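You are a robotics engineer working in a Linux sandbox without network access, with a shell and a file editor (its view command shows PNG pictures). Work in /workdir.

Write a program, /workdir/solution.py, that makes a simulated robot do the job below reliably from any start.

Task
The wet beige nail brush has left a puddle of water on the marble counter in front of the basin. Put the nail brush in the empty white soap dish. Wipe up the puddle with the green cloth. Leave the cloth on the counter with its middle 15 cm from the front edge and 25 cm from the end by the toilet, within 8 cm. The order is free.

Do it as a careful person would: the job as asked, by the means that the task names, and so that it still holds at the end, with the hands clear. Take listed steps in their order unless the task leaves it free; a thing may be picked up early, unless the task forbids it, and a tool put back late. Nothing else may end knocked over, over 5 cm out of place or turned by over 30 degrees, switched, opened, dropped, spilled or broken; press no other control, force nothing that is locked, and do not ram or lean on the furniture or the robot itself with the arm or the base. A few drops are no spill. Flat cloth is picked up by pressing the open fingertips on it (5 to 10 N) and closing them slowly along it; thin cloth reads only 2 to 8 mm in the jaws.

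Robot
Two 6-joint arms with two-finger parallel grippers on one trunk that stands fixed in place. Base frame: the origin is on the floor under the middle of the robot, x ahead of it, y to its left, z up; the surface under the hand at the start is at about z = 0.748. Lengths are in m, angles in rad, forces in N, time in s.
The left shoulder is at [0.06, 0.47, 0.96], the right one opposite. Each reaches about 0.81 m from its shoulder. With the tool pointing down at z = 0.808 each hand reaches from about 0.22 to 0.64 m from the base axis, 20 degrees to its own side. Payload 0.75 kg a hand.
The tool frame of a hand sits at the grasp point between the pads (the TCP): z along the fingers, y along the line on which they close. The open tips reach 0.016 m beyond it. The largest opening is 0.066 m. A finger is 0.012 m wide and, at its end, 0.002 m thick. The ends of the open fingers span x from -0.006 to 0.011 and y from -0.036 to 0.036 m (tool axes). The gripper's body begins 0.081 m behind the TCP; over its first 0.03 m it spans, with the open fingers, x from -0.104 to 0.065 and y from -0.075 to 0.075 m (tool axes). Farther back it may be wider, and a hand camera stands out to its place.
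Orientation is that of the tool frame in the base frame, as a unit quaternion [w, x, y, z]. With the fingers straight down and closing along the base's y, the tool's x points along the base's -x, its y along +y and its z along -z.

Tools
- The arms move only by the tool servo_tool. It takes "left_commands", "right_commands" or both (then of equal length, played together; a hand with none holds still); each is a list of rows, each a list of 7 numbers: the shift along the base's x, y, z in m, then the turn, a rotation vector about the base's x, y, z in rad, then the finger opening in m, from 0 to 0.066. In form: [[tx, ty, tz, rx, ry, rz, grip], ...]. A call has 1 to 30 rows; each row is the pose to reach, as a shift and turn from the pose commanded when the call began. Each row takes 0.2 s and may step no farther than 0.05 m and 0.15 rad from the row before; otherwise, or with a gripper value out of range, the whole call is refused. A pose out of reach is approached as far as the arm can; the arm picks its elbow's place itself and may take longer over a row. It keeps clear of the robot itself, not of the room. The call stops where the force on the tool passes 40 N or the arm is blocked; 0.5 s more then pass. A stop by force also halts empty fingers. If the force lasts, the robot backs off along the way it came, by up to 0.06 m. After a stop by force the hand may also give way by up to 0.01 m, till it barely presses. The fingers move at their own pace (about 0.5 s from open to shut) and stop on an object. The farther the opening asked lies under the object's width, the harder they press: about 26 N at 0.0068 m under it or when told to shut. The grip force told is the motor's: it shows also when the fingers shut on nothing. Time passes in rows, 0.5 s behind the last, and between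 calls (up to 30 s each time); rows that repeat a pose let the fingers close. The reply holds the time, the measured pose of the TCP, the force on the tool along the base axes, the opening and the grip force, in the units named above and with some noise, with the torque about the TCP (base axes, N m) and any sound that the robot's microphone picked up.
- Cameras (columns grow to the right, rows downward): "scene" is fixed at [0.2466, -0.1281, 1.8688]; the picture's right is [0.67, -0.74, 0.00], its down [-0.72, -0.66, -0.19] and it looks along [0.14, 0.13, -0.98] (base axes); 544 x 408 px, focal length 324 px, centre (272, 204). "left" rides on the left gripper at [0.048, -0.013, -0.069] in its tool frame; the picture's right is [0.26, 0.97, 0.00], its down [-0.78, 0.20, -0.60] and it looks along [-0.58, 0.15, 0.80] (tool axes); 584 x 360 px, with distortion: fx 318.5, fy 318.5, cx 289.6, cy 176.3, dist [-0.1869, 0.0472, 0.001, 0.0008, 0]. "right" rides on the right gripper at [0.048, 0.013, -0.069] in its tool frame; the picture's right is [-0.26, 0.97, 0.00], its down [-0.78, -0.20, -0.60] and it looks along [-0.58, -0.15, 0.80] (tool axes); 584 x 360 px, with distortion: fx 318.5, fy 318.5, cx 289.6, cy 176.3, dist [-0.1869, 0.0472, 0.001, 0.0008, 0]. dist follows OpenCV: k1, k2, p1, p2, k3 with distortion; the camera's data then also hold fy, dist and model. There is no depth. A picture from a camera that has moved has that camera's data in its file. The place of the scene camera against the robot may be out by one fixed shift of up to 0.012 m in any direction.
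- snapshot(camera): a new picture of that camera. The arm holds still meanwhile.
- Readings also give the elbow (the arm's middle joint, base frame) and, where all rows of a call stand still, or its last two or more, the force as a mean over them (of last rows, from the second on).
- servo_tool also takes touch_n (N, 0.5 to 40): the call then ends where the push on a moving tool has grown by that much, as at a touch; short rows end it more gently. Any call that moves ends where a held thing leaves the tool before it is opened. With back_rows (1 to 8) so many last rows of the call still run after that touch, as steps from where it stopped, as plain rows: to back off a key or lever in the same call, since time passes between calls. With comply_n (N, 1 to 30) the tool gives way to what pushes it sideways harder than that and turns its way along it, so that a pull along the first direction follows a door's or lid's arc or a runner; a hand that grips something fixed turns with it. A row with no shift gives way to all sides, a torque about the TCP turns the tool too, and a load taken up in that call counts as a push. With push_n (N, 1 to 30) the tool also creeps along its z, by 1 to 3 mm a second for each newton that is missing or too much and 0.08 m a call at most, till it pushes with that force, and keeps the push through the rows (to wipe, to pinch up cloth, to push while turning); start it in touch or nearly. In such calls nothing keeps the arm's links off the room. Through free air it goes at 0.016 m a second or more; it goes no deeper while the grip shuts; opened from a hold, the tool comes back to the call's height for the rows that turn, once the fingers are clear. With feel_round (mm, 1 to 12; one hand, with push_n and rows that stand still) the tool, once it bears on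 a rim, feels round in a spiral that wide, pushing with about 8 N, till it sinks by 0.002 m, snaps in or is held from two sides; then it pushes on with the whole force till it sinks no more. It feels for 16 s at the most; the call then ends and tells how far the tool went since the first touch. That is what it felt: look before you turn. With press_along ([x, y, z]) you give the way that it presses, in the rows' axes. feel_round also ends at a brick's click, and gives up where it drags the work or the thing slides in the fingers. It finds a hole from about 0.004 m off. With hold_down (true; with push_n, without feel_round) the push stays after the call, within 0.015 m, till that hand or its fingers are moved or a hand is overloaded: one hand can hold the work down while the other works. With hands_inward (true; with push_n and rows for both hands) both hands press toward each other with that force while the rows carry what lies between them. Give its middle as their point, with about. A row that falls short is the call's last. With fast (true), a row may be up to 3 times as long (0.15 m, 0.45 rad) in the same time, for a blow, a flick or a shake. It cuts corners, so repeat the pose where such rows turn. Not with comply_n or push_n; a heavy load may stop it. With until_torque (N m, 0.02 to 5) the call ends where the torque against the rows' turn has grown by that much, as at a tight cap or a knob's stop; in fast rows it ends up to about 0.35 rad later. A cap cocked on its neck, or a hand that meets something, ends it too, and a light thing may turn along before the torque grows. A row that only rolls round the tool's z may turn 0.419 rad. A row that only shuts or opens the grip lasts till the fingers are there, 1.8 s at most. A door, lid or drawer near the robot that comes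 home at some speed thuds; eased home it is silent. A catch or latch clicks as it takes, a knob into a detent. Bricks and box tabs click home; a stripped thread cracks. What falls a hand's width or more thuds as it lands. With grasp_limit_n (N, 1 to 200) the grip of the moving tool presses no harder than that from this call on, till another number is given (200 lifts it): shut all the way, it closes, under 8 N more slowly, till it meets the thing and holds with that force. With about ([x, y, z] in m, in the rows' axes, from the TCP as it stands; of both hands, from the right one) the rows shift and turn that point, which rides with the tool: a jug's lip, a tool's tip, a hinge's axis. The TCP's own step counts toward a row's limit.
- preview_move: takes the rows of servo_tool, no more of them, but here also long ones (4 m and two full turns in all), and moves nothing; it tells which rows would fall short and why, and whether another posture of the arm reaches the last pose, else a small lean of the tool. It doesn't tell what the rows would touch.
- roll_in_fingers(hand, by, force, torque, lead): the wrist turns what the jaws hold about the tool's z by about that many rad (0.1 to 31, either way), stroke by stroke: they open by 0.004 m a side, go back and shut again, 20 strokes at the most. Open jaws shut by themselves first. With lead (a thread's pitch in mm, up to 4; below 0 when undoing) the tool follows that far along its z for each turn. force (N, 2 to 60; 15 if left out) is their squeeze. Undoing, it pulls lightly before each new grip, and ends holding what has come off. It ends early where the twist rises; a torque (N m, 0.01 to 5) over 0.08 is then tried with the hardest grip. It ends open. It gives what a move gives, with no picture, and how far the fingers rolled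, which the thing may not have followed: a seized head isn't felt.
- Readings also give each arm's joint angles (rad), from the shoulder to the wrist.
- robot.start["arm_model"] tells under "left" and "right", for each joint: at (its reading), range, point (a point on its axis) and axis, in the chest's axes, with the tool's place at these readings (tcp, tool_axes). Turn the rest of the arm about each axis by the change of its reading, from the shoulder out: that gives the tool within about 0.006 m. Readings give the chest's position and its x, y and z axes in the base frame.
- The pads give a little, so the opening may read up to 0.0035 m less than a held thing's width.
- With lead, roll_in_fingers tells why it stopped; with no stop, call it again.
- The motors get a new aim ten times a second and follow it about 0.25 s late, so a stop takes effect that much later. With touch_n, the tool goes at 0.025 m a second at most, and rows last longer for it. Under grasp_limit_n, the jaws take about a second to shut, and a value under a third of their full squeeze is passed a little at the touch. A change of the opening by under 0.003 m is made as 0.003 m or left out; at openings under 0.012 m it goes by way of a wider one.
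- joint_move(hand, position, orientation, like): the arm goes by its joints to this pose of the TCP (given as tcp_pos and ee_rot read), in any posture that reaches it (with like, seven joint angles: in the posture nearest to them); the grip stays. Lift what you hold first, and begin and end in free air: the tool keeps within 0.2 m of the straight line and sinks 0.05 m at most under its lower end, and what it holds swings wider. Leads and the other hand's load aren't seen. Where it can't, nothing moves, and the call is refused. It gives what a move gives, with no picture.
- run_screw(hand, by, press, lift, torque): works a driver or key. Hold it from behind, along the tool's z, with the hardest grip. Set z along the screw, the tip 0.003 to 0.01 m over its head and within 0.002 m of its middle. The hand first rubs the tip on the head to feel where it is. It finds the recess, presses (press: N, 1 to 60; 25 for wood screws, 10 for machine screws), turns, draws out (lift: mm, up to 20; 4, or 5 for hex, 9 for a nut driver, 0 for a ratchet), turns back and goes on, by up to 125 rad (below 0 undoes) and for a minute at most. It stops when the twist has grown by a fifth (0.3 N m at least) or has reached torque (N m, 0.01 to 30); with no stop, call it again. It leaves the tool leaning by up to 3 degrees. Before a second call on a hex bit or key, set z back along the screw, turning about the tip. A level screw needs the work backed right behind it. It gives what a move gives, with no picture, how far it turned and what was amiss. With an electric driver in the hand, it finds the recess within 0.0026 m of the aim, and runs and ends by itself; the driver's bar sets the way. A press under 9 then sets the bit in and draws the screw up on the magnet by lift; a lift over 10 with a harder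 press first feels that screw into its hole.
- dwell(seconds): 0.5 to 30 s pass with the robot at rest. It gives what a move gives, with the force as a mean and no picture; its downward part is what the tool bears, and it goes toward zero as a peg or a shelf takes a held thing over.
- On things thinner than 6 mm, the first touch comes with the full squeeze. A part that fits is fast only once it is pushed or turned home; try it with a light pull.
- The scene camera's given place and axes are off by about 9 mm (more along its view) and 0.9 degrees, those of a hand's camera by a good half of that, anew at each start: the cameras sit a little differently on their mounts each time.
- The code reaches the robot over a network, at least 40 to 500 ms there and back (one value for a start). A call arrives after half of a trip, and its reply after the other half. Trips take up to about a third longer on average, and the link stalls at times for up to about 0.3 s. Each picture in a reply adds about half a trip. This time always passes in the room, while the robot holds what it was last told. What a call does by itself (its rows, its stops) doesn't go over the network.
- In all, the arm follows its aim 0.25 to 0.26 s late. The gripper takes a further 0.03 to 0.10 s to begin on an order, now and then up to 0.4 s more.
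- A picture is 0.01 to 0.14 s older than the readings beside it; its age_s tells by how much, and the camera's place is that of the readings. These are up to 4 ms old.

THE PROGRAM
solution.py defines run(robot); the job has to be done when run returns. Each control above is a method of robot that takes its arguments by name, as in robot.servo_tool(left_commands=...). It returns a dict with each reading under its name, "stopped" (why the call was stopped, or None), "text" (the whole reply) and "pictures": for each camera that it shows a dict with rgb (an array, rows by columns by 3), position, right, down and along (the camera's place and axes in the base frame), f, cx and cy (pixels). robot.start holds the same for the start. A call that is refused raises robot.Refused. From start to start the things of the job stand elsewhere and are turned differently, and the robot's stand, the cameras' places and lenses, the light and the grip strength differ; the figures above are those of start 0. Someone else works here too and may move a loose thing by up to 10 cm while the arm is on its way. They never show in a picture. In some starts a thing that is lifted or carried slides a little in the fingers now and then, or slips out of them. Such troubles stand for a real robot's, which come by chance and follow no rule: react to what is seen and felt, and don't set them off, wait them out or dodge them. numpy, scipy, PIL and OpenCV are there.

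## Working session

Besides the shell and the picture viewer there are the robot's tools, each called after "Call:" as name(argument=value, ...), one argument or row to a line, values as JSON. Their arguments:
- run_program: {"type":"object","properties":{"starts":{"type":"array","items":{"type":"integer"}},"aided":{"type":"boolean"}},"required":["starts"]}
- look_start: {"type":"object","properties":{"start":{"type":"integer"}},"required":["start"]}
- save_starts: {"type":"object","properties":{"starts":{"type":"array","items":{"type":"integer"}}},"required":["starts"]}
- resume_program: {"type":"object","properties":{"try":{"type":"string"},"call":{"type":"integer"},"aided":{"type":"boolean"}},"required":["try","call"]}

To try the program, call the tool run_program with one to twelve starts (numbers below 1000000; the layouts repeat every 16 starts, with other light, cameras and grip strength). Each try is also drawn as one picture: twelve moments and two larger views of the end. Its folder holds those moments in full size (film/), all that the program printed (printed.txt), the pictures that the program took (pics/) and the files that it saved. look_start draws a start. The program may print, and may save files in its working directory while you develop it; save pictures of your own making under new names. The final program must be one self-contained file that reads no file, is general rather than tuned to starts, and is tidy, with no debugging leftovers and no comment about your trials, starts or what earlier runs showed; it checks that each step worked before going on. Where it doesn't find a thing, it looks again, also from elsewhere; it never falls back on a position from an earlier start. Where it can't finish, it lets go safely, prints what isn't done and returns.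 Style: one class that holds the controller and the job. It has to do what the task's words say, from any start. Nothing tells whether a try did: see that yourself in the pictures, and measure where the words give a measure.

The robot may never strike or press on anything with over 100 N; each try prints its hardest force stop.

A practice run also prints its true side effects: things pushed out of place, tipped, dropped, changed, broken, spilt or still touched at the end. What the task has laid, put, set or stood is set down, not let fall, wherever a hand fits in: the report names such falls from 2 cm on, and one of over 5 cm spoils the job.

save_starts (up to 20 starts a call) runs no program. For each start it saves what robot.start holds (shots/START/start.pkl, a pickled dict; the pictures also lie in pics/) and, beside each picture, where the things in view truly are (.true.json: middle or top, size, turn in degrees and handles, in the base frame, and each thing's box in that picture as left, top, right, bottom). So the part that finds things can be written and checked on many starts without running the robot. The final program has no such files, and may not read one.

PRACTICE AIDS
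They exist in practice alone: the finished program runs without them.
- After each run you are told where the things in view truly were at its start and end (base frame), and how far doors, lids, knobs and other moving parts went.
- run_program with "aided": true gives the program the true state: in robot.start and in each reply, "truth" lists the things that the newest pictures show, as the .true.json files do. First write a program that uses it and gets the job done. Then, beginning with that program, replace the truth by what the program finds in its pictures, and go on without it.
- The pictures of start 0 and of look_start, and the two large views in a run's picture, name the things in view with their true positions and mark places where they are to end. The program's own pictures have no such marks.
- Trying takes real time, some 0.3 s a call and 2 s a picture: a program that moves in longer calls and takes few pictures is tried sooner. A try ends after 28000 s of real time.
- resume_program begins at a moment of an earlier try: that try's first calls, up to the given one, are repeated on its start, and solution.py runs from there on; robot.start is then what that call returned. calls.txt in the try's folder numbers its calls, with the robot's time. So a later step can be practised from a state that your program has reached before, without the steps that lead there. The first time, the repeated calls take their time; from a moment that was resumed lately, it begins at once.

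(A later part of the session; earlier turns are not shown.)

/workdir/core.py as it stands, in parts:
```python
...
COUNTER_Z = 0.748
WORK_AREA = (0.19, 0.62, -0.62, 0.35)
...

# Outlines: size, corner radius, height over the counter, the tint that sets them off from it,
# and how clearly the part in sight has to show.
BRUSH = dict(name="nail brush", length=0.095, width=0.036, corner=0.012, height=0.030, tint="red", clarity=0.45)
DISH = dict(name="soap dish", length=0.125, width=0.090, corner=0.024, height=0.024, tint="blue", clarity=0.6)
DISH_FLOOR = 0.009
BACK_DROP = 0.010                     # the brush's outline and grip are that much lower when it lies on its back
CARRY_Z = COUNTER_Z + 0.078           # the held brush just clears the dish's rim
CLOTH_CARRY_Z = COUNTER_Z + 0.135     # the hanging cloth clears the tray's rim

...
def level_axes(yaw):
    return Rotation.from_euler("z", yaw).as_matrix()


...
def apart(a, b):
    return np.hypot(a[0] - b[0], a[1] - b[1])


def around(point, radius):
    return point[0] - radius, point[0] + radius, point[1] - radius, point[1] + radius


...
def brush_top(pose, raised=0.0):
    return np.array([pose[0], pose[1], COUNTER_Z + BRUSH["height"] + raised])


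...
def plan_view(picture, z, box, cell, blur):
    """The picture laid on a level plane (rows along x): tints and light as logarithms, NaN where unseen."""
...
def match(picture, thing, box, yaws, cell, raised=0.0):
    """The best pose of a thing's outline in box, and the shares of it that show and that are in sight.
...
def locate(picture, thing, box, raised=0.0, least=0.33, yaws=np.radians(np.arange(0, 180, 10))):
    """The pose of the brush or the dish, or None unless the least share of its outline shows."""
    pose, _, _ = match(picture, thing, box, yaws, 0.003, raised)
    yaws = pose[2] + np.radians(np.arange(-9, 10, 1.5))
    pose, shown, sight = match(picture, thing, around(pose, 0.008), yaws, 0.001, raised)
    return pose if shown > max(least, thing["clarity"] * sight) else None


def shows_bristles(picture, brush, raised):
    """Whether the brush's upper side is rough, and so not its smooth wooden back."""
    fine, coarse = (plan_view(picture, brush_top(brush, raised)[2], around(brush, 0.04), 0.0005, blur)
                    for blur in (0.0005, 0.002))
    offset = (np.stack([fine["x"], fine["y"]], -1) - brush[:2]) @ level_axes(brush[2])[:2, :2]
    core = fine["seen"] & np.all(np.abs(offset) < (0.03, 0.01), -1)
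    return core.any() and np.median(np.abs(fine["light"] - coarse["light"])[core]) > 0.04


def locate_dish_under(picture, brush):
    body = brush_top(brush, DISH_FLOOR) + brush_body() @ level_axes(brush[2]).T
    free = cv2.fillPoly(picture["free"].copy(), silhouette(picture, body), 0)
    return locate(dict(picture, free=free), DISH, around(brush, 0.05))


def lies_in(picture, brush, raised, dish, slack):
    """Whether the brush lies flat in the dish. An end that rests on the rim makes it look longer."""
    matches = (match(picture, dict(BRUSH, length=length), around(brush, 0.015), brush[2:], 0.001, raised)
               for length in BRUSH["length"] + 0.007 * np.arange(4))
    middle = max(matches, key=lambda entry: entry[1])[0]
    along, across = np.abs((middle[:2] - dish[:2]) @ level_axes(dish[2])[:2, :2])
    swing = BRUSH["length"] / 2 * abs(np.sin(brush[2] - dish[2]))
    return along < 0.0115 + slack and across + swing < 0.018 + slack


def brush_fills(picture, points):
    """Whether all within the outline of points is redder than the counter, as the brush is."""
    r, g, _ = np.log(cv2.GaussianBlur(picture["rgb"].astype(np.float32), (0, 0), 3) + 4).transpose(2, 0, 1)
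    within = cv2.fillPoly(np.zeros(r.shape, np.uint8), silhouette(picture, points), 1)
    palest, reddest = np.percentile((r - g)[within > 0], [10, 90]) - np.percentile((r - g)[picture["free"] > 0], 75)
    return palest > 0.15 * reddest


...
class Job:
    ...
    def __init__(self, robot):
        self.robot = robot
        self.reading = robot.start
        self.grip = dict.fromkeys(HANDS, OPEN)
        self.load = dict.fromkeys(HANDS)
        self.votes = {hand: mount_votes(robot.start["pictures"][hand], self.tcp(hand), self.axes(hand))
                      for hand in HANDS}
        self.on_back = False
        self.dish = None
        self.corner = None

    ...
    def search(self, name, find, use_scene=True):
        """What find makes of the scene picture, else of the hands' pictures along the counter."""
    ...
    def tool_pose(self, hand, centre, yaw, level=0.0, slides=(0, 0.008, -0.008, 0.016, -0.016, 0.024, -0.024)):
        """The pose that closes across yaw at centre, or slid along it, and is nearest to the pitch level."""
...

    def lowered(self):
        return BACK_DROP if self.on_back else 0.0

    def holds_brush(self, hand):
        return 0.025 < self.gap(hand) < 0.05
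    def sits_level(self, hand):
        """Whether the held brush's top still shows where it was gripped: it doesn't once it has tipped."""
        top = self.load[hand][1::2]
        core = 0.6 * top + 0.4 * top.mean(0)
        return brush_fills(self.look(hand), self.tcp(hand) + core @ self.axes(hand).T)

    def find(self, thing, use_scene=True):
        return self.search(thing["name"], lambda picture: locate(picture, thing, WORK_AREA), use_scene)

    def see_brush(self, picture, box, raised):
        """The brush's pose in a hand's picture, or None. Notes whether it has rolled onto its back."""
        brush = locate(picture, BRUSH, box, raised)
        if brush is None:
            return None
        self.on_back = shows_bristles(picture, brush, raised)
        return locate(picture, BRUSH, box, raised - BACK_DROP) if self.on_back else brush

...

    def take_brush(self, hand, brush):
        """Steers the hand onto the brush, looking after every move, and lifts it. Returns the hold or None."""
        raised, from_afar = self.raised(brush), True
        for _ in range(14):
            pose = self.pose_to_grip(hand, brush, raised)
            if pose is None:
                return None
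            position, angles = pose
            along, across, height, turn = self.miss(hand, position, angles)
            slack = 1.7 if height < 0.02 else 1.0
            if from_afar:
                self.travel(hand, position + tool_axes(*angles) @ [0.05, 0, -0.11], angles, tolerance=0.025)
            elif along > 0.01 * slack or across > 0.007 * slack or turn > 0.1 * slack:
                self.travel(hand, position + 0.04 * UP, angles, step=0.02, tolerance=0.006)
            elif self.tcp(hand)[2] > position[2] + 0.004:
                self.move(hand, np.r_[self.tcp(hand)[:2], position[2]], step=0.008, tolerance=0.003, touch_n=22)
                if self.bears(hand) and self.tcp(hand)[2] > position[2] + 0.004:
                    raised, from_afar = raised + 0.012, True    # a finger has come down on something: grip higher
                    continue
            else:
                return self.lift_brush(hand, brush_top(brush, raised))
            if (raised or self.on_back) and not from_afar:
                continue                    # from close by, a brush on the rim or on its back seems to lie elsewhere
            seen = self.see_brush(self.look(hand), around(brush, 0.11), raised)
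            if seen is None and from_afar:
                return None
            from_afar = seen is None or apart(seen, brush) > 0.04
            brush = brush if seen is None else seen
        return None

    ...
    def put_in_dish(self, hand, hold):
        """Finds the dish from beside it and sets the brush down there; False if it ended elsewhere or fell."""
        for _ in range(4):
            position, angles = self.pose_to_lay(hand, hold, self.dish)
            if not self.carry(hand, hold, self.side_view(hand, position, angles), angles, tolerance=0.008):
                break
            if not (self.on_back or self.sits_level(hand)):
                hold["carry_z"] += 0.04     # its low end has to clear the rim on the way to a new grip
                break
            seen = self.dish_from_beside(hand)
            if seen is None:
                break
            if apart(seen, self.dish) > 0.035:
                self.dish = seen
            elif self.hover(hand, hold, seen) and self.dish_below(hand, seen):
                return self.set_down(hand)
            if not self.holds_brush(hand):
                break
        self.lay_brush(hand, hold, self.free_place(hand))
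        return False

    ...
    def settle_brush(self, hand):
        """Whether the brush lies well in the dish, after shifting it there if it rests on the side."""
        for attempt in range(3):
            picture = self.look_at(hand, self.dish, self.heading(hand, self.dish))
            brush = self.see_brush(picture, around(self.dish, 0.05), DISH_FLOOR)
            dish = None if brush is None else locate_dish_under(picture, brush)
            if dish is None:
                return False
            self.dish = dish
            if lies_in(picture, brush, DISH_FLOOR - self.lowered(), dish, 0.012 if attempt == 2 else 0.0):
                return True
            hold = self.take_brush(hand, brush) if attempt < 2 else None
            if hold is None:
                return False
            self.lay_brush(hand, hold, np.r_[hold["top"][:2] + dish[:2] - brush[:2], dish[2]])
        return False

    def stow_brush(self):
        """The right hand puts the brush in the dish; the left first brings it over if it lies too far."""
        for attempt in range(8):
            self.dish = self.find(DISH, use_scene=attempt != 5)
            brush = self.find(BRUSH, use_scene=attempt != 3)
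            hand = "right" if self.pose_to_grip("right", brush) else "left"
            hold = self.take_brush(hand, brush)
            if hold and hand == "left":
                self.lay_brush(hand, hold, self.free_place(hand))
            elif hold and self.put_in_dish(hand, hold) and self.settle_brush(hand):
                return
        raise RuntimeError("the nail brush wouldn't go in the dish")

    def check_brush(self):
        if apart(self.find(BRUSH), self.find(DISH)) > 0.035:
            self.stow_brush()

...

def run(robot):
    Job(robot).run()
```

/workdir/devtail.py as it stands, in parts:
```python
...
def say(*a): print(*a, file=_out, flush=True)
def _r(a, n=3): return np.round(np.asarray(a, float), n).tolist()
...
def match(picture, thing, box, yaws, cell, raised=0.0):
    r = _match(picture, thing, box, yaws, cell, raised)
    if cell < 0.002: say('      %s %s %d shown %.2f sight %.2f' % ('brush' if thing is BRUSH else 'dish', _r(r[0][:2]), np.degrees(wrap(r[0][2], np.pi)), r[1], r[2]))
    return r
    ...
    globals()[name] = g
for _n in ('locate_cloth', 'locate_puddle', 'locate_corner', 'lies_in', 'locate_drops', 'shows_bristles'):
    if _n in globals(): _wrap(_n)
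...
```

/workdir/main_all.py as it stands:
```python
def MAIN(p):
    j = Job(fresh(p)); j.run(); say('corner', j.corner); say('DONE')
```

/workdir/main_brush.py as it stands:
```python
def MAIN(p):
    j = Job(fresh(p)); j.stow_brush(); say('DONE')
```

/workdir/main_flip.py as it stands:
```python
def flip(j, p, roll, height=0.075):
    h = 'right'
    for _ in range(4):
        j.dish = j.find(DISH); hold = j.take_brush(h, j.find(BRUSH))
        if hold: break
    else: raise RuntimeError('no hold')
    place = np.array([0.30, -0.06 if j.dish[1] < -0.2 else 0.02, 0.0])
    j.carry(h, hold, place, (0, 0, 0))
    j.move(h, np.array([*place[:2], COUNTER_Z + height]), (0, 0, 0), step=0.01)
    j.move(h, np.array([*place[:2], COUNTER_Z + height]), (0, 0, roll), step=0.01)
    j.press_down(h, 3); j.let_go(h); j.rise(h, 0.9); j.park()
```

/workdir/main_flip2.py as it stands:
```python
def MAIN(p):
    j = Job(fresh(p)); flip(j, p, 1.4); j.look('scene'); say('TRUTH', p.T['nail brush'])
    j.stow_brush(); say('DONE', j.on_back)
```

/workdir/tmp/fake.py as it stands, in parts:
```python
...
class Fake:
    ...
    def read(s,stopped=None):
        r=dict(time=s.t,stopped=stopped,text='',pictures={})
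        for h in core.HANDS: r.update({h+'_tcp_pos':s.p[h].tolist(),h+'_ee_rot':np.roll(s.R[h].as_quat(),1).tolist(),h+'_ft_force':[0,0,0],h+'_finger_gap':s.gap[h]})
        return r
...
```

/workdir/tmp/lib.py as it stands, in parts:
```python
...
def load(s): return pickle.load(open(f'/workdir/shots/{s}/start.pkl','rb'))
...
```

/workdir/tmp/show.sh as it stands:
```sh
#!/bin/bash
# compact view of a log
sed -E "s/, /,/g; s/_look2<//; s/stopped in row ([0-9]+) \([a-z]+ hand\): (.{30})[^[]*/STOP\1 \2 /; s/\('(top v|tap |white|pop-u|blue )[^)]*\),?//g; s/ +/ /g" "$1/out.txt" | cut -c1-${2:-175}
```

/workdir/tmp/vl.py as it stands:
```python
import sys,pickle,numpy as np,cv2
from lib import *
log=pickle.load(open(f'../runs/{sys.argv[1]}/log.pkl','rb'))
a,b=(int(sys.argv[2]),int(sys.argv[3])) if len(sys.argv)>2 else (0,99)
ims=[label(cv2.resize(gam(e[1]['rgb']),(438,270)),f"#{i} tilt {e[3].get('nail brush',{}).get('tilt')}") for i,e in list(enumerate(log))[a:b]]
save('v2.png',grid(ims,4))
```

```bash
cd /workdir && cp core.py core_027.py && python3 - <<'EOF'
s=open('core.py').read()
def rep(a,b):
    global s
    assert s.count(a)==1,(s.count(a),a)
    s=s.replace(a,b)
def between(a,b,new):
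    global s
    i=s.index(a); j=s.index(b,i); s=s[:i]+new+s[j:]
between('# Outlines: size','CARRY_Z =','''# Outlines: size, corner radius, height over the counter, the tint that sets them off from it,
# and how clearly the part in sight has to show. The brush's are those of its wooden back.
BRUSH = dict(length=0.095, width=0.036, corner=0.012, height=0.030, tint="red", clarity=0.45)
ON_BACK = dict(BRUSH, height=0.020)
ON_SIDE = dict(BRUSH, width=0.021, corner=0.004, clarity=0.65)
DISH = dict(length=0.125, width=0.090, corner=0.024, height=0.024, tint="blue", clarity=0.6)
DISH_FLOOR = 0.009
''')
between('def shows_bristles','def locate_dish_under','''def roughness(picture, pose, raised, width):
    """How grainy a strip along pose looks at the brush's height. Bristles are, wood and marble aren't."""
    fine, coarse = (plan_view(picture, brush_top(pose, raised)[2], around(pose, 0.04), 0.0005, blur)
                    for blur in (0.0005, 0.002))
    offset = (np.stack([fine["x"], fine["y"]], -1) - pose[:2]) @ level_axes(pose[2])[:2, :2]
    strip = fine["seen"] & np.all(np.abs(offset) < (0.03, width / 2), -1)
    return np.median(np.abs(fine["light"] - coarse["light"])[strip]) if strip.any() else 0.0


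def locate_brush(picture, box, raised=0.0):
    """The pose of the brush's middle or None, and its outline as it lies: BRUSH, ON_SIDE or ON_BACK."""
    brush = locate(picture, BRUSH, box, raised)
    shown = 0.35 if brush is None else match(picture, BRUSH, around(brush, 0.003), brush[2:], 0.001, raised)[1]
    wood = locate(picture, ON_SIDE, box, raised, least=shown + 0.15)
    if wood is not None:
        across = level_axes(wood[2])[:, 1]
        to_bristles = max(across, -across, key=lambda way: roughness(picture, wood + 0.016 * way, raised, 0.008))
        return wood + 0.007 * to_bristles, ON_SIDE
    if brush is not None and roughness(picture, brush, raised, 0.02) > 0.04:
        return locate(picture, ON_BACK, box, raised), ON_BACK
    return brush, BRUSH


''')
between('def lies_in','def brush_fills','''def lies_in(picture, brush, lie, dish, slack):
    """Whether the brush lies flat in the dish. An end that rests on the rim makes it look longer."""
    matches = (match(picture, dict(lie, length=length), around(brush, 0.015), brush[2:], 0.001, DISH_FLOOR)
               for length in BRUSH["length"] + 0.007 * np.arange(4))
    middle = max(matches, key=lambda entry: entry[1])[0]
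    along, across, _ = level_axes(dish[2]).T
    swing = BRUSH["length"] / 2 * abs(np.sin(brush[2] - dish[2]))
    return abs((middle - dish) @ along) < 0.0115 + slack and abs((brush - dish) @ across) + swing < 0.018 + slack


''')
rep('''        self.on_back = False
''','''        self.lie = BRUSH
''')
rep('''    def lowered(self):
        return BACK_DROP if self.on_back else 0.0

''','')
between('    def find(self, thing','    def take_brush','''    def see_brush(self, picture, box, raised=0.0):
        """The brush's pose or None. Notes how it lies, as it may roll over when it slips."""
        brush, lie = locate_brush(picture, box, raised)
        self.lie = self.lie if brush is None else lie
        return brush

    def find_brush(self, use_scene=True):
        return self.search("nail brush", lambda picture: self.see_brush(picture, WORK_AREA), use_scene)

    def find_dish(self, use_scene=True):
        return self.search("soap dish", lambda picture: locate(picture, DISH, WORK_AREA), use_scene)

    def pose_to_grip(self, hand, brush, raised=0.0):
        return self.tool_pose(hand, np.r_[brush[:2], COUNTER_Z + self.lie["height"] + raised], brush[2])

''')
rep('''            if (raised or self.on_back) and not from_afar:
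                continue                    # from close by, a brush on the rim or on its back seems to lie elsewhere
''','''            if (raised or self.lie is not BRUSH) and not from_afar:
                continue                    # from close by, a brush that leans or has rolled seems to lie elsewhere
''')
rep('''            if not (self.on_back or self.sits_level(hand)):
''','''            if self.lie is BRUSH and not self.sits_level(hand):
''')
rep('DISH_FLOOR - self.lowered(), dish','self.lie, dish')
rep('self.find(DISH, use_scene=attempt != 5)','self.find_dish(use_scene=attempt != 5)')
rep('self.find(BRUSH, use_scene=attempt != 3)','self.find_brush(use_scene=attempt != 3)')
rep('apart(self.find(BRUSH), self.find(DISH))','apart(self.find_brush(), self.find_dish())')
open('core.py','w').write(s)
t=open('devtail.py').read()
t=t.replace("'lies_in', 'locate_drops', 'shows_bristles'","'lies_in', 'locate_drops'")
t=t.replace("('brush' if thing is BRUSH else 'dish',","('dish' if thing is DISH else 'wood' if thing['width'] < 0.03 else 'brush',")
t=t.replace("def run(robot):","""_lb = locate_brush
def locate_brush(*a, **k):
    r = _lb(*a, **k); say('      LIE', 'up' if r[1] is BRUSH else 'side' if r[1] is ON_SIDE else 'back', None if r[0] is None else _r(r[0])); return r
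def run(robot):""")
open('devtail.py','w').write(t)
EOF
sed -i 's/j\.find(DISH)/j.find_dish()/g; s/j\.find(BRUSH)/j.find_brush()/g' main_*.py; awk 'length>120' core.py; grep -n '"name"\|BACK_DROP\|on_back' core.py
cd tmp && cat > tk6.py <<'EOF'
import pickle,glob,sys,numpy as np,cv2,multiprocessing as mp,collections,time
sys.path.insert(0,'..')
from core import *
cv2.setNumThreads(1)
def one(d):
    out=[]
    try: log=pickle.load(open(d+'/log.pkl','rb'))
    except Exception: return out
    last=None
    for i,(cam,p,r,T,who) in enumerate(log):
        b=T.get('nail brush')
        if not b: continue
        if cam=='scene':
            if not 'find' in who or last==b['centre']: continue
            last=b['centre']; box=WORK_AREA; rr=0
        else:
            if r[cam+'_finger_gap']<0.06 or not ('take_brush' in who or 'settle' in who or who==''): continue
            if apart(r[cam+'_tcp_pos'],b['centre'])>0.13: continue
            box=around(b['centre'],0.11); rr=0.012 if b['centre'][2]>0.77 else 0
        p=dict(p,free=np.float32(p['free']))
        t0=time.time(); pose,lie=locate_brush(p,box,rr); dt=time.time()-t0
        lie='up' if lie is BRUSH else 'side' if lie is ON_SIDE else 'back'
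        true='up' if b['tilt']<60 else 'side' if b['tilt']<120 else 'back'
        e=None if pose is None else (pose[:2]-b['centre'][:2])@level_axes(np.radians(b['yaw']))[:2,:2]*1000
        out.append((d[8:],i,'scene' if cam=='scene' else 'far' if p['position'][2]>0.92 else 'near',true,'none' if pose is None else lie,e,dt))
    return out
if __name__=='__main__':
    with mp.Pool() as P: R=sum(P.map(one,sorted(glob.glob('../runs/01[4-9]_*')+glob.glob('../runs/02[014-9]_*')),1),[])
    G=collections.defaultdict(list)
    for r in R: G[r[2:5]].append(r)
    for k,g in sorted(G.items()):
        E=np.abs([r[5] for r in g if r[5] is not None])
        print(k,len(g),'t %.2f'%np.mean([r[6] for r in g]),(np.round(np.median(E,0)),np.round(E.max(0))) if len(E) else '',[(r[0],r[1]) for r in g][:6] if k[1]!=k[2] else '')
EOF
python3 tk6.py
```

```text
('far', 'back', 'back') 14 t 0.10 (array([3., 2.]), array([13., 13.])) 
('far', 'side', 'side') 16 t 0.08 (array([5., 2.]), array([7., 5.])) 
('far', 'side', 'up') 1 t 0.07 (array([7., 2.]), array([7., 2.])) [('026_start111', 6)]
('far', 'up', 'none') 3 t 0.06  [('017_start91', 31), ('017_start91', 32), ('017_start91', 35)]
('far', 'up', 'up') 203 t 0.07 (array([6., 4.]), array([32., 16.])) 
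('near', 'back', 'back') 5 t 0.10 (array([13., 13.]), array([21., 13.])) 
('near', 'back', 'none') 2 t 0.06  [('024_start126', 4), ('024_start126', 11)]
('near', 'side', 'side') 59 t 0.08 (array([4., 1.]), array([6., 3.])) 
('near', 'side', 'up') 2 t 0.07 (array([9., 5.]), array([13.,  5.])) [('026_start111', 7), ('026_start111', 8)]
('near', 'up', 'none') 9 t 0.06  [('014_start61', 15), ('015_start69', 3), ('016_start81', 3), ('017_start91', 36), ('017_start91', 37), ('017_start97', 3)]
('near', 'up', 'up') 223 t 0.07 (array([4., 2.]), array([38., 15.])) 
('scene', 'back', 'up') 5 t 0.43 (array([10., 11.]), array([17., 18.])) [('024_start126', 0), ('027_start126', 0), ('028_start111', 6), ('028_start116', 6), ('028_start83', 6)]
('scene', 'side', 'side') 6 t 0.44 (array([4., 7.]), array([ 4., 24.])) 
('scene', 'side', 'up') 1 t 0.42 (array([2., 1.]), array([2., 1.])) [('028_start119', 98)]
('scene', 'up', 'none') 1 t 0.44  [('017_start91', 33)]
('scene', 'up', 'up') 107 t 0.42 (array([ 6., 10.]), array([25., 36.])) 
```

```bash
cd /workdir/tmp && grep TRUTH ../runs/026_start111/out.txt; python3 vl.py 026_start111 5 13
```

```text
TRUTH {'name': 'nail brush', 'centre': [0.341, -0.034, 0.793], 'size': [0.095, 0.036, 0.034], 'yaw': -77.0, 'tilt': 71, 'foot_top_z': [0.742, 0.843]}
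TRUTH {'name': 'nail brush', 'centre': [0.369, -0.206, 0.78], 'size': [0.095, 0.036, 0.034], 'yaw': -164.0, 'tilt': 12, 'foot_top_z': [0.753, 0.807]}
```

View /workdir/tmp/v2.png

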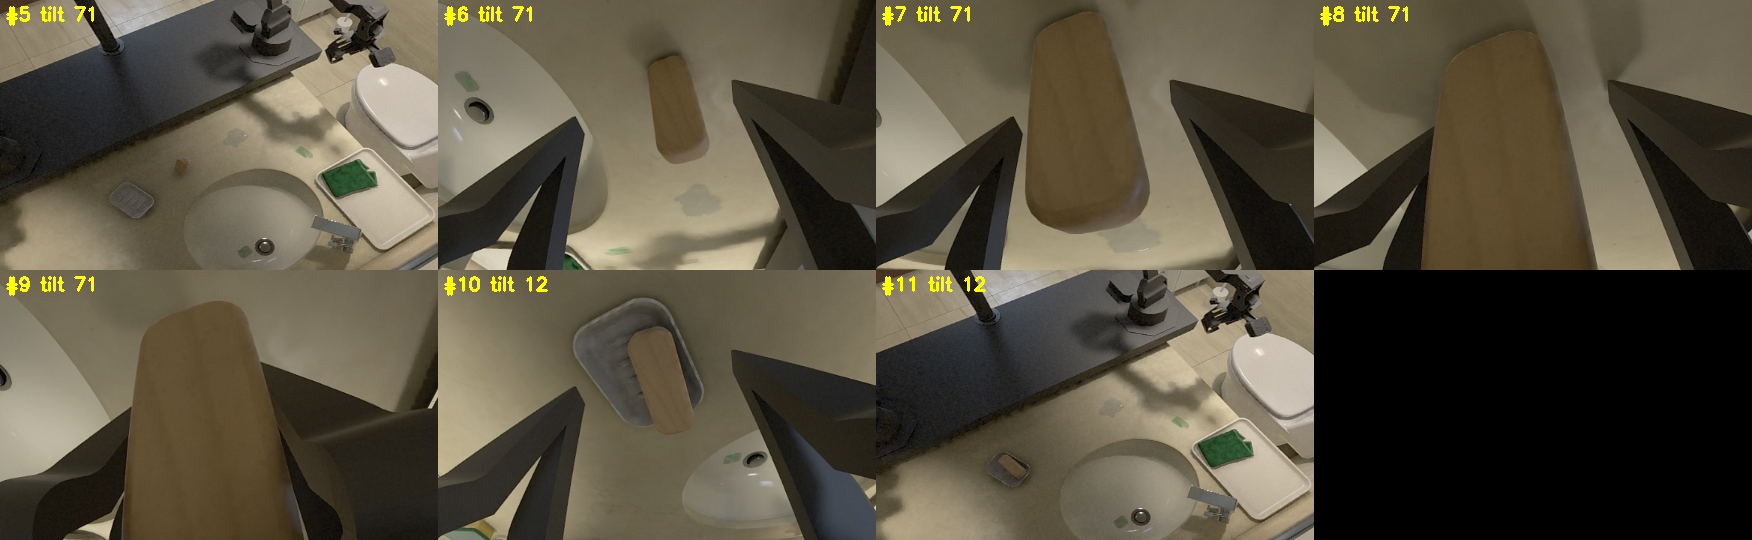

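```bash
cd /workdir && cat core.py devtail.py main_brush.py > solution.py; sed -i "s/say('DONE', j.on_back)/say('DONE')/" main_flip2.py; sed -n 24,30p runs/028_start119/calls.txt | cut -c1-120
```

```text
24 45.4 s servo_tool
25 47.0 s servo_tool
26 51.0 s servo_tool
27 51.5 s snapshot
28 52.1 s snapshot
29 53.0 s snapshot
30 57.3 s servo_tool
```

Call:
resume_program(
  try="028_start119",
  call=27,
  aided=true,
)

```text
start 119: the program ran to its end; ended at 125 s after 45 calls; force stops 0; side effects: none; picture: runs/029_start119/film.png
truly, at the start (base frame, m): nail brush middle [0.374, -0.097, 0.765], turned -129.0 degrees; soap dish top [0.376, -0.289, 0.758], turned 80.0 degrees; green cloth middle [0.638, 0.372, 0.76], its own corners [[0.647, 0.46, 0.752], [0.696, 0.417, 0.754], [0.662, 0.467, 0.752], [0.618, 0.401, 0.757]], 21% lying open; counter front strip top [0.285, -0.2, 0.748], turned -90.0 degrees; soap dish middle [0.376, -0.289, 0.76], turned 80.0 degrees
truly, at the end (base frame, m): nail brush middle [0.373, -0.292, 0.775], turned -99.0 degrees; soap dish top [0.377, -0.288, 0.758], turned 80.0 degrees; green cloth middle [0.638, 0.372, 0.76], its own corners [[0.647, 0.46, 0.752], [0.696, 0.417, 0.754], [0.662, 0.467, 0.752], [0.618, 0.401, 0.757]], 21% lying open; counter front strip top [0.285, -0.2, 0.748], turned -90.0 degrees; soap dish middle [0.377, -0.288, 0.76], turned 80.0 degrees
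truly, parts that move: pop-up drain stopper slides from 0 (shut) to 10 (open) mm: -0 at the start, -0 to -0 on the way, -0 at the end
```

```bash
cd /workdir/tmp && bash show.sh ../runs/029_start119 135 | grep -v "^ \(brush\|wood\)"; python3 vl.py 029_start119
```

```text
 1 snap scene #0 [search<find_dish<stow_brush] [('nail ',[0.308,-0.058,0.766],178.0,90),('green',[0.638,0.372,0.76],None,None),('soap '
 dish [0.37,-0.29] 81 shown 0.96 sight 1.00
 2 snap scene #1 [search<find_brush<stow_brush] [('nail ',[0.308,-0.058,0.766],178.0,90),('green',[0.638,0.372,0.76],None,None),('soap 
 LIE side [0.304,-0.066,-0.026]
 3 59.3 r n15 d[-0.045,0.572,-0.102] -> [0.2571,-0.0733,0.8899] [-1,0,-1] F[-7.0,-14.0,-1.0] gap 0.0660 [move<travel<take_brush] 4s
 4 snap right #2 [take_brush<stow_brush] [('nail ',[0.308,-0.058,0.766],178.0,90),('green',[0.638,0.372,0.76],None,None),('soap ',[0.37
 LIE side [0.303,-0.06,3.046]
 5 62.2 r n5 d[0.046,0.013,-0.072] -> [0.2989,-0.0603,0.8188] [-4,0,0] F[-8.0,-13.0,2.0] gap 0.0660 [move<travel<take_brush] 2s
 6 64.8 r n6 d[0.0,0.0,-0.041] -> [0.302,-0.0557,0.7824] [-4,0,0] F[2.0,5.0,6.0] gap 0.0660 [move<take_brush<stow_brush] 2s
 7 66.1 r n1 d[-0.003,-0.005,-0.004] -> [0.3,-0.0591,0.7788] [-5,0,0] F[1.0,3.0,4.0] gap 0.0660 [move<take_brush<stow_brush] 1s
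 8 67.5 r n1 d[0.0,0.0,0.0] -> [0.2998,-0.0597,0.778] [-5,0,0] F[-0.0,-0.0,4.0] gap 0.0331 inhand [8.0,0.0,-12.0] tilt 90 [set_grip<lif
 9 69.0 r n3 d[0.0,0.0,0.048] -> [0.2946,-0.0685,0.8033] [-5,-1,-3] F[-2.0,-3.0,-9.0] gap 0.0343 inhand [7.0,-2.0,-27.0] tilt 87 [move<
 10 70.5 r n2 d[0.005,0.009,0.023] -> [0.2959,-0.0671,0.8076] [-5,0,-2] F[2.0,2.0,1.0] gap 0.0000 STOP1 the held thing left the tool; [
 11 72.1 r n1 d[0.0,0.0,0.0] -> [0.2961,-0.067,0.8074] [-5,0,-2] F[4.0,6.0,0.0] gap 0.0401 inhand [4.0,-3.0,-41.0] tilt 90 [set_grip<le
 12 73.7 r n3 d[0.0,0.0,0.04] -> [0.2927,-0.0717,0.8344] [-5,-1,-4] F[-2.0,-1.0,-10.0] gap 0.0401 inhand [7.0,2.0,-68.0] tilt 90 [move<
 13 74.9 r n1 d[0.003,0.005,0.013] -> [0.2957,-0.0663,0.8466] [-5,0,-2] F[-1.0,-2.0,-8.0] gap 0.0401 inhand [5.0,-3.0,-81.0] tilt 90 [m
 14 76.3 r n1 d[0.0,0.0,0.0] -> [0.2963,-0.0656,0.8475] [-5,0,-2] F[-2.0,-1.0,-8.0] gap 0.0660 [set_grip<let_go<lift_brush] 1s
 15 77.5 r n1 d[0.0,0.0,0.01] -> [0.2966,-0.0653,0.8571] [-5,0,-2] F[-2.0,-2.0,-9.0] gap 0.0660 [move<rise<travel] 1s
 16 81.5 r n15 d[0.003,-0.575,0.127] -> [0.303,-0.6309,1.003] [0,0,2] F[-8.0,6.0,-5.0] gap 0.0660 [move<travel<park] 3s
 17 snap scene #3 [search<find_dish<stow_brush] [('nail ',[0.3,-0.07,0.766],176.0,90),('green',[0.638,0.372,0.76],None,None),('soap ',[
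 dish [0.37,-0.291] 84 shown 0.96 sight 1.00
 18 snap scene #4 [search<find_brush<stow_brush] [('nail ',[0.3,-0.07,0.766],176.0,90),('green',[0.638,0.372,0.76],None,None),('soap ',
 LIE side [0.299,-0.078,-0.052]
 19 87.5 r n15 d[-0.054,0.556,-0.113] -> [0.2512,-0.0854,0.8886] [-3,0,0] F[-6.0,-14.0,-2.0] gap 0.0660 [move<travel<take_brush] 3s
 20 snap right #5 [take_brush<stow_brush] [('nail ',[0.3,-0.07,0.766],176.0,90),('green',[0.638,0.372,0.76],None,None),('soap ',[0.376,
 LIE side [0.294,-0.073,3.019]
 21 90.4 r n5 d[0.043,0.012,-0.071] -> [0.2894,-0.0709,0.8187] [-6,0,0] F[-8.0,-14.0,2.0] gap 0.0660 [move<travel<take_brush] 2s
 22 93.0 r n6 d[0.0,0.0,-0.041] -> [0.2929,-0.066,0.782] [-6,0,0] F[2.0,4.0,6.0] gap 0.0660 [move<take_brush<stow_brush] 2s
 23 94.4 r n1 d[-0.004,-0.005,-0.004] -> [0.291,-0.0719,0.7768] [-7,0,0] F[3.0,4.0,4.0] gap 0.0660 [move<take_brush<stow_brush] 1s
 24 96.2 r n1 d[0.0,0.0,0.0] -> [0.2903,-0.073,0.7761] [-7,0,0] F[-1.0,-2.0,5.0] gap 0.0331 inhand [10.0,0.0,-10.0] tilt 90 [set_grip<l
 25 97.8 r n3 d[0.0,0.0,0.05] -> [0.2863,-0.0795,0.8062] [-7,0,-3] F[-2.0,-3.0,-9.0] gap 0.0331 inhand [10.0,-0.0,-10.0] tilt 88 [move<
 26 99.1 r n2 d[0.004,0.007,0.02] -> [0.2895,-0.0718,0.8255] [-7,0,-1] F[-1.0,-2.0,-10.0] gap 0.0331 inhand [11.0,0.0,-11.0] tilt 90 [m
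 27 snap right #6 [side_view<put_in_dish<stow_brush] [('nail ',[0.3,-0.073,0.816],177.0,90),('green',[0.638,0.372,0.76],None,None),('so
 28 103.2 r n12 d[-0.02,-0.223,-0.018] -> [0.2701,-0.2869,0.8233] [84,0,4] F[10.0,9.0,-5.0] gap 0.0331 inhand [10.0,1.0,-10.0] tilt 95 
 29 104.3 r n1 d[-0.0,-0.008,0.003] -> [0.2711,-0.2959,0.8277] [84,0,0] F[10.0,7.0,-4.0] gap 0.0331 inhand [9.0,1.0,-11.0] tilt 91 [mov
 30 snap right #7 [dish_from_beside<put_in_dish<stow_brush] [('nail ',[0.272,-0.287,0.817],-91.0,91),('green',[0.638,0.372,0.76],None,N
 dish [0.375,-0.295] 77 shown 0.46 sight 0.47
 31 107.1 r n5 d[0.103,-0.003,-0.004] -> [0.372,-0.2986,0.8258] [78,0,0] F[-12.0,-6.0,1.0] gap 0.0331 inhand [10.0,-0.0,-12.0] tilt 89 
 32 108.5 r n2 d[-0.001,-0.002,-0.018] -> [0.3748,-0.2992,0.8108] [77,0,0] F[2.0,3.0,5.0] gap 0.0331 inhand [9.0,1.0,-12.0] tilt 90 [mo
 33 109.7 r n1 d[-0.004,-0.002,-0.003] -> [0.3714,-0.3007,0.8078] [77,0,0] F[2.0,2.0,4.0] gap 0.0331 inhand [10.0,1.0,-12.0] tilt 90 [m
 34 snap right #8 [dish_below<put_in_dish<stow_brush] [('nail ',[0.373,-0.291,0.796],-99.0,90),('green',[0.638,0.372,0.76],None,None),(
 dish [0.376,-0.287] 81 shown 0.21 sight 0.22
 35 113.4 r n10 d[0.0,0.0,0.0] -> [0.3718,-0.3013,0.7874] [77,0,0] F[0.0,-1.0,10.0] gap 0.0331 inhand [9.0,1.0,-11.0] tilt 90 [press_do
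 36 116.3 r n10 d[0.0,0.0,0.0] -> [0.3719,-0.3013,0.7864] [77,0,0] F[1.0,-1.0,14.0] gap 0.0331 inhand [9.0,1.0,-11.0] tilt 90 [press_do
 37 117.7 r n1 d[0.0,0.0,0.0] -> [0.3713,-0.302,0.7839] [77,0,0] F[2.0,0.0,6.0] gap 0.0509 [set_grip<let_go<set_down] 1s
 38 119.2 r n3 d[0.0,0.0,0.04] -> [0.3637,-0.3059,0.8087] [77,-1,1] F[-2.0,-2.0,-9.0] gap 0.0509 [move<rise<let_go] 1s
 39 120.4 r n1 d[0.008,0.004,0.015] -> [0.3713,-0.3023,0.823] [77,0,0] F[-2.0,-2.0,-10.0] gap 0.0509 [move<rise<let_go] 1s
 40 121.7 r n1 d[0.0,0.0,0.0] -> [0.372,-0.3016,0.824] [77,0,0] F[1.0,0.0,-8.0] gap 0.0660 [set_grip<let_go<set_down] 1s
 41 123.1 r n2 d[0.0,0.0,0.034] -> [0.3731,-0.3011,0.8565] [77,0,0] F[-1.0,-1.0,-9.0] gap 0.0660 [move<rise<travel] 1s
 42 124.5 r n2 d[-0.008,-0.039,0.031] -> [0.3719,-0.3364,0.8936] [84,0,0] F[12.0,7.0,-4.0] gap 0.0660 [move<travel<look_at] 1s
 43 snap right #9 [look_at<settle_brush<stow_brush] [('nail ',[0.373,-0.292,0.775],-99.0,90),('green',[0.638,0.372,0.76],None,None),('s
 LIE side [0.377,-0.295,1.37]
 dish [0.379,-0.29] 77 shown 0.95 sight 1.00
 lies_in -> 1.0
DONE
```

View /workdir/tmp/v2.png

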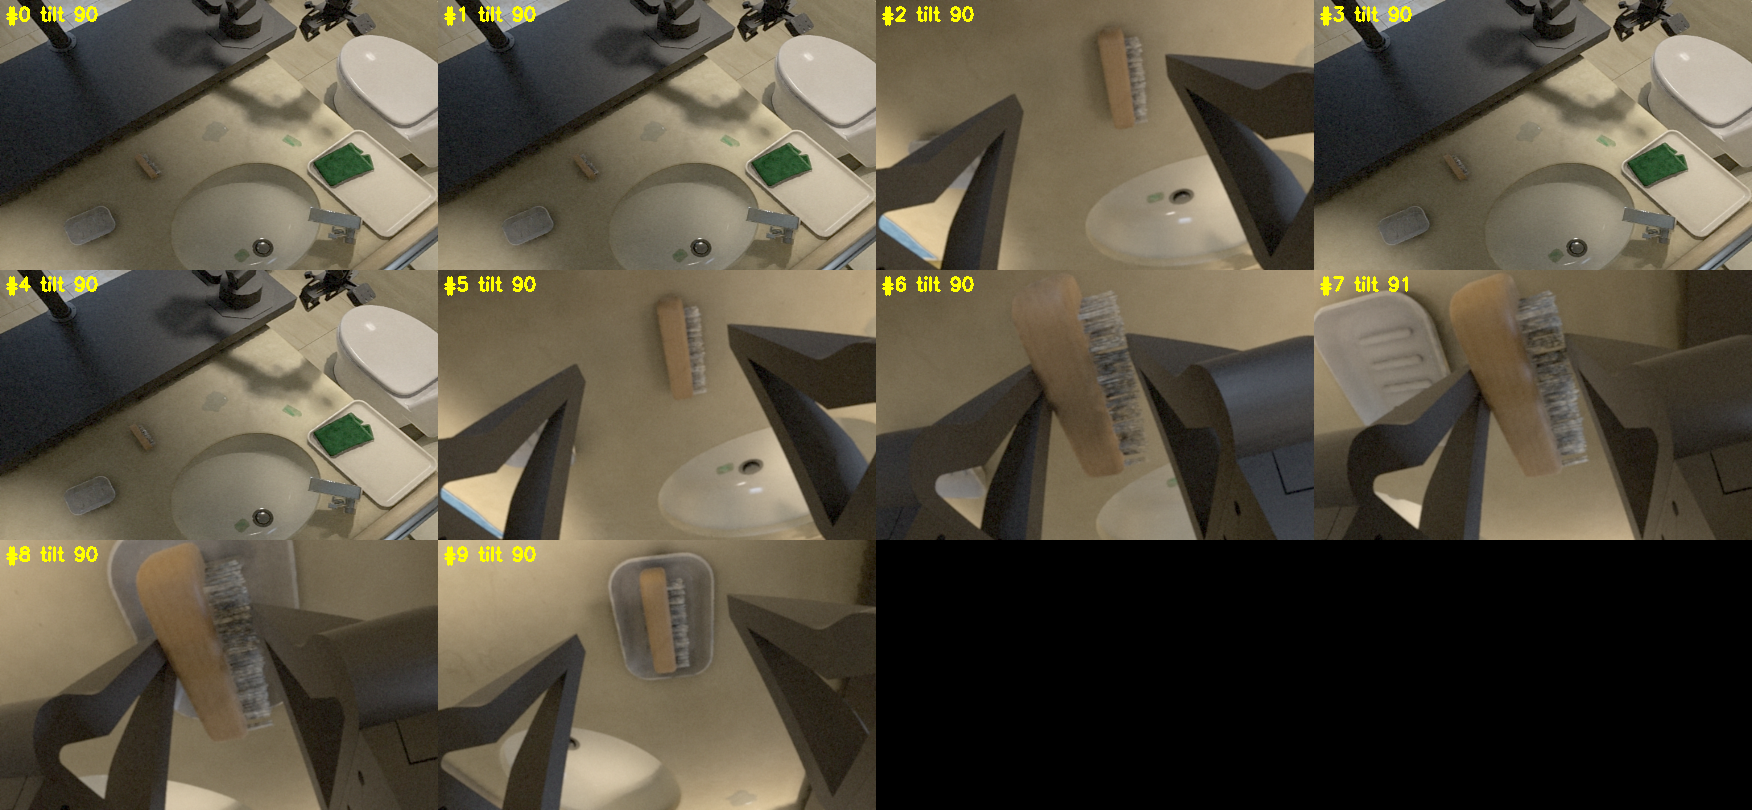

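```bash
cd /workdir && cat core.py devtail.py main_all.py > tmp/soltest.py && cd tmp && timeout 550 python3 scen.py 'none:0,5,11' 'slipdish:1,3' 'brush:2,7' 'dishnear:4,9' 'dishfar:6' 'cloth:8' 'slipcloth:10' 'slipwipe:12' 'hide:13' | cut -c1-900; cd .. && cp core.py core_030.py && cp core.py solution.py && python3 -m pyflakes solution.py 2>&1 | head
```

```text
none0 ok 79 ; none5 ok 79 ; none11 ok 79 ; slipdish1 ok 96 ; slipdish3 ok 97 ; brush2 ok 86 ; brush7 ok 89 ; dishnear4 ok 91 ; dishnear9 ok 91 ; dishfar6 ok 83 ; cloth8 ok 87 ; slipcloth10 ok 93 ; slipwipe12 ok 99 ; hide13 ok 116 
python3.13: No module named pyflakes
```

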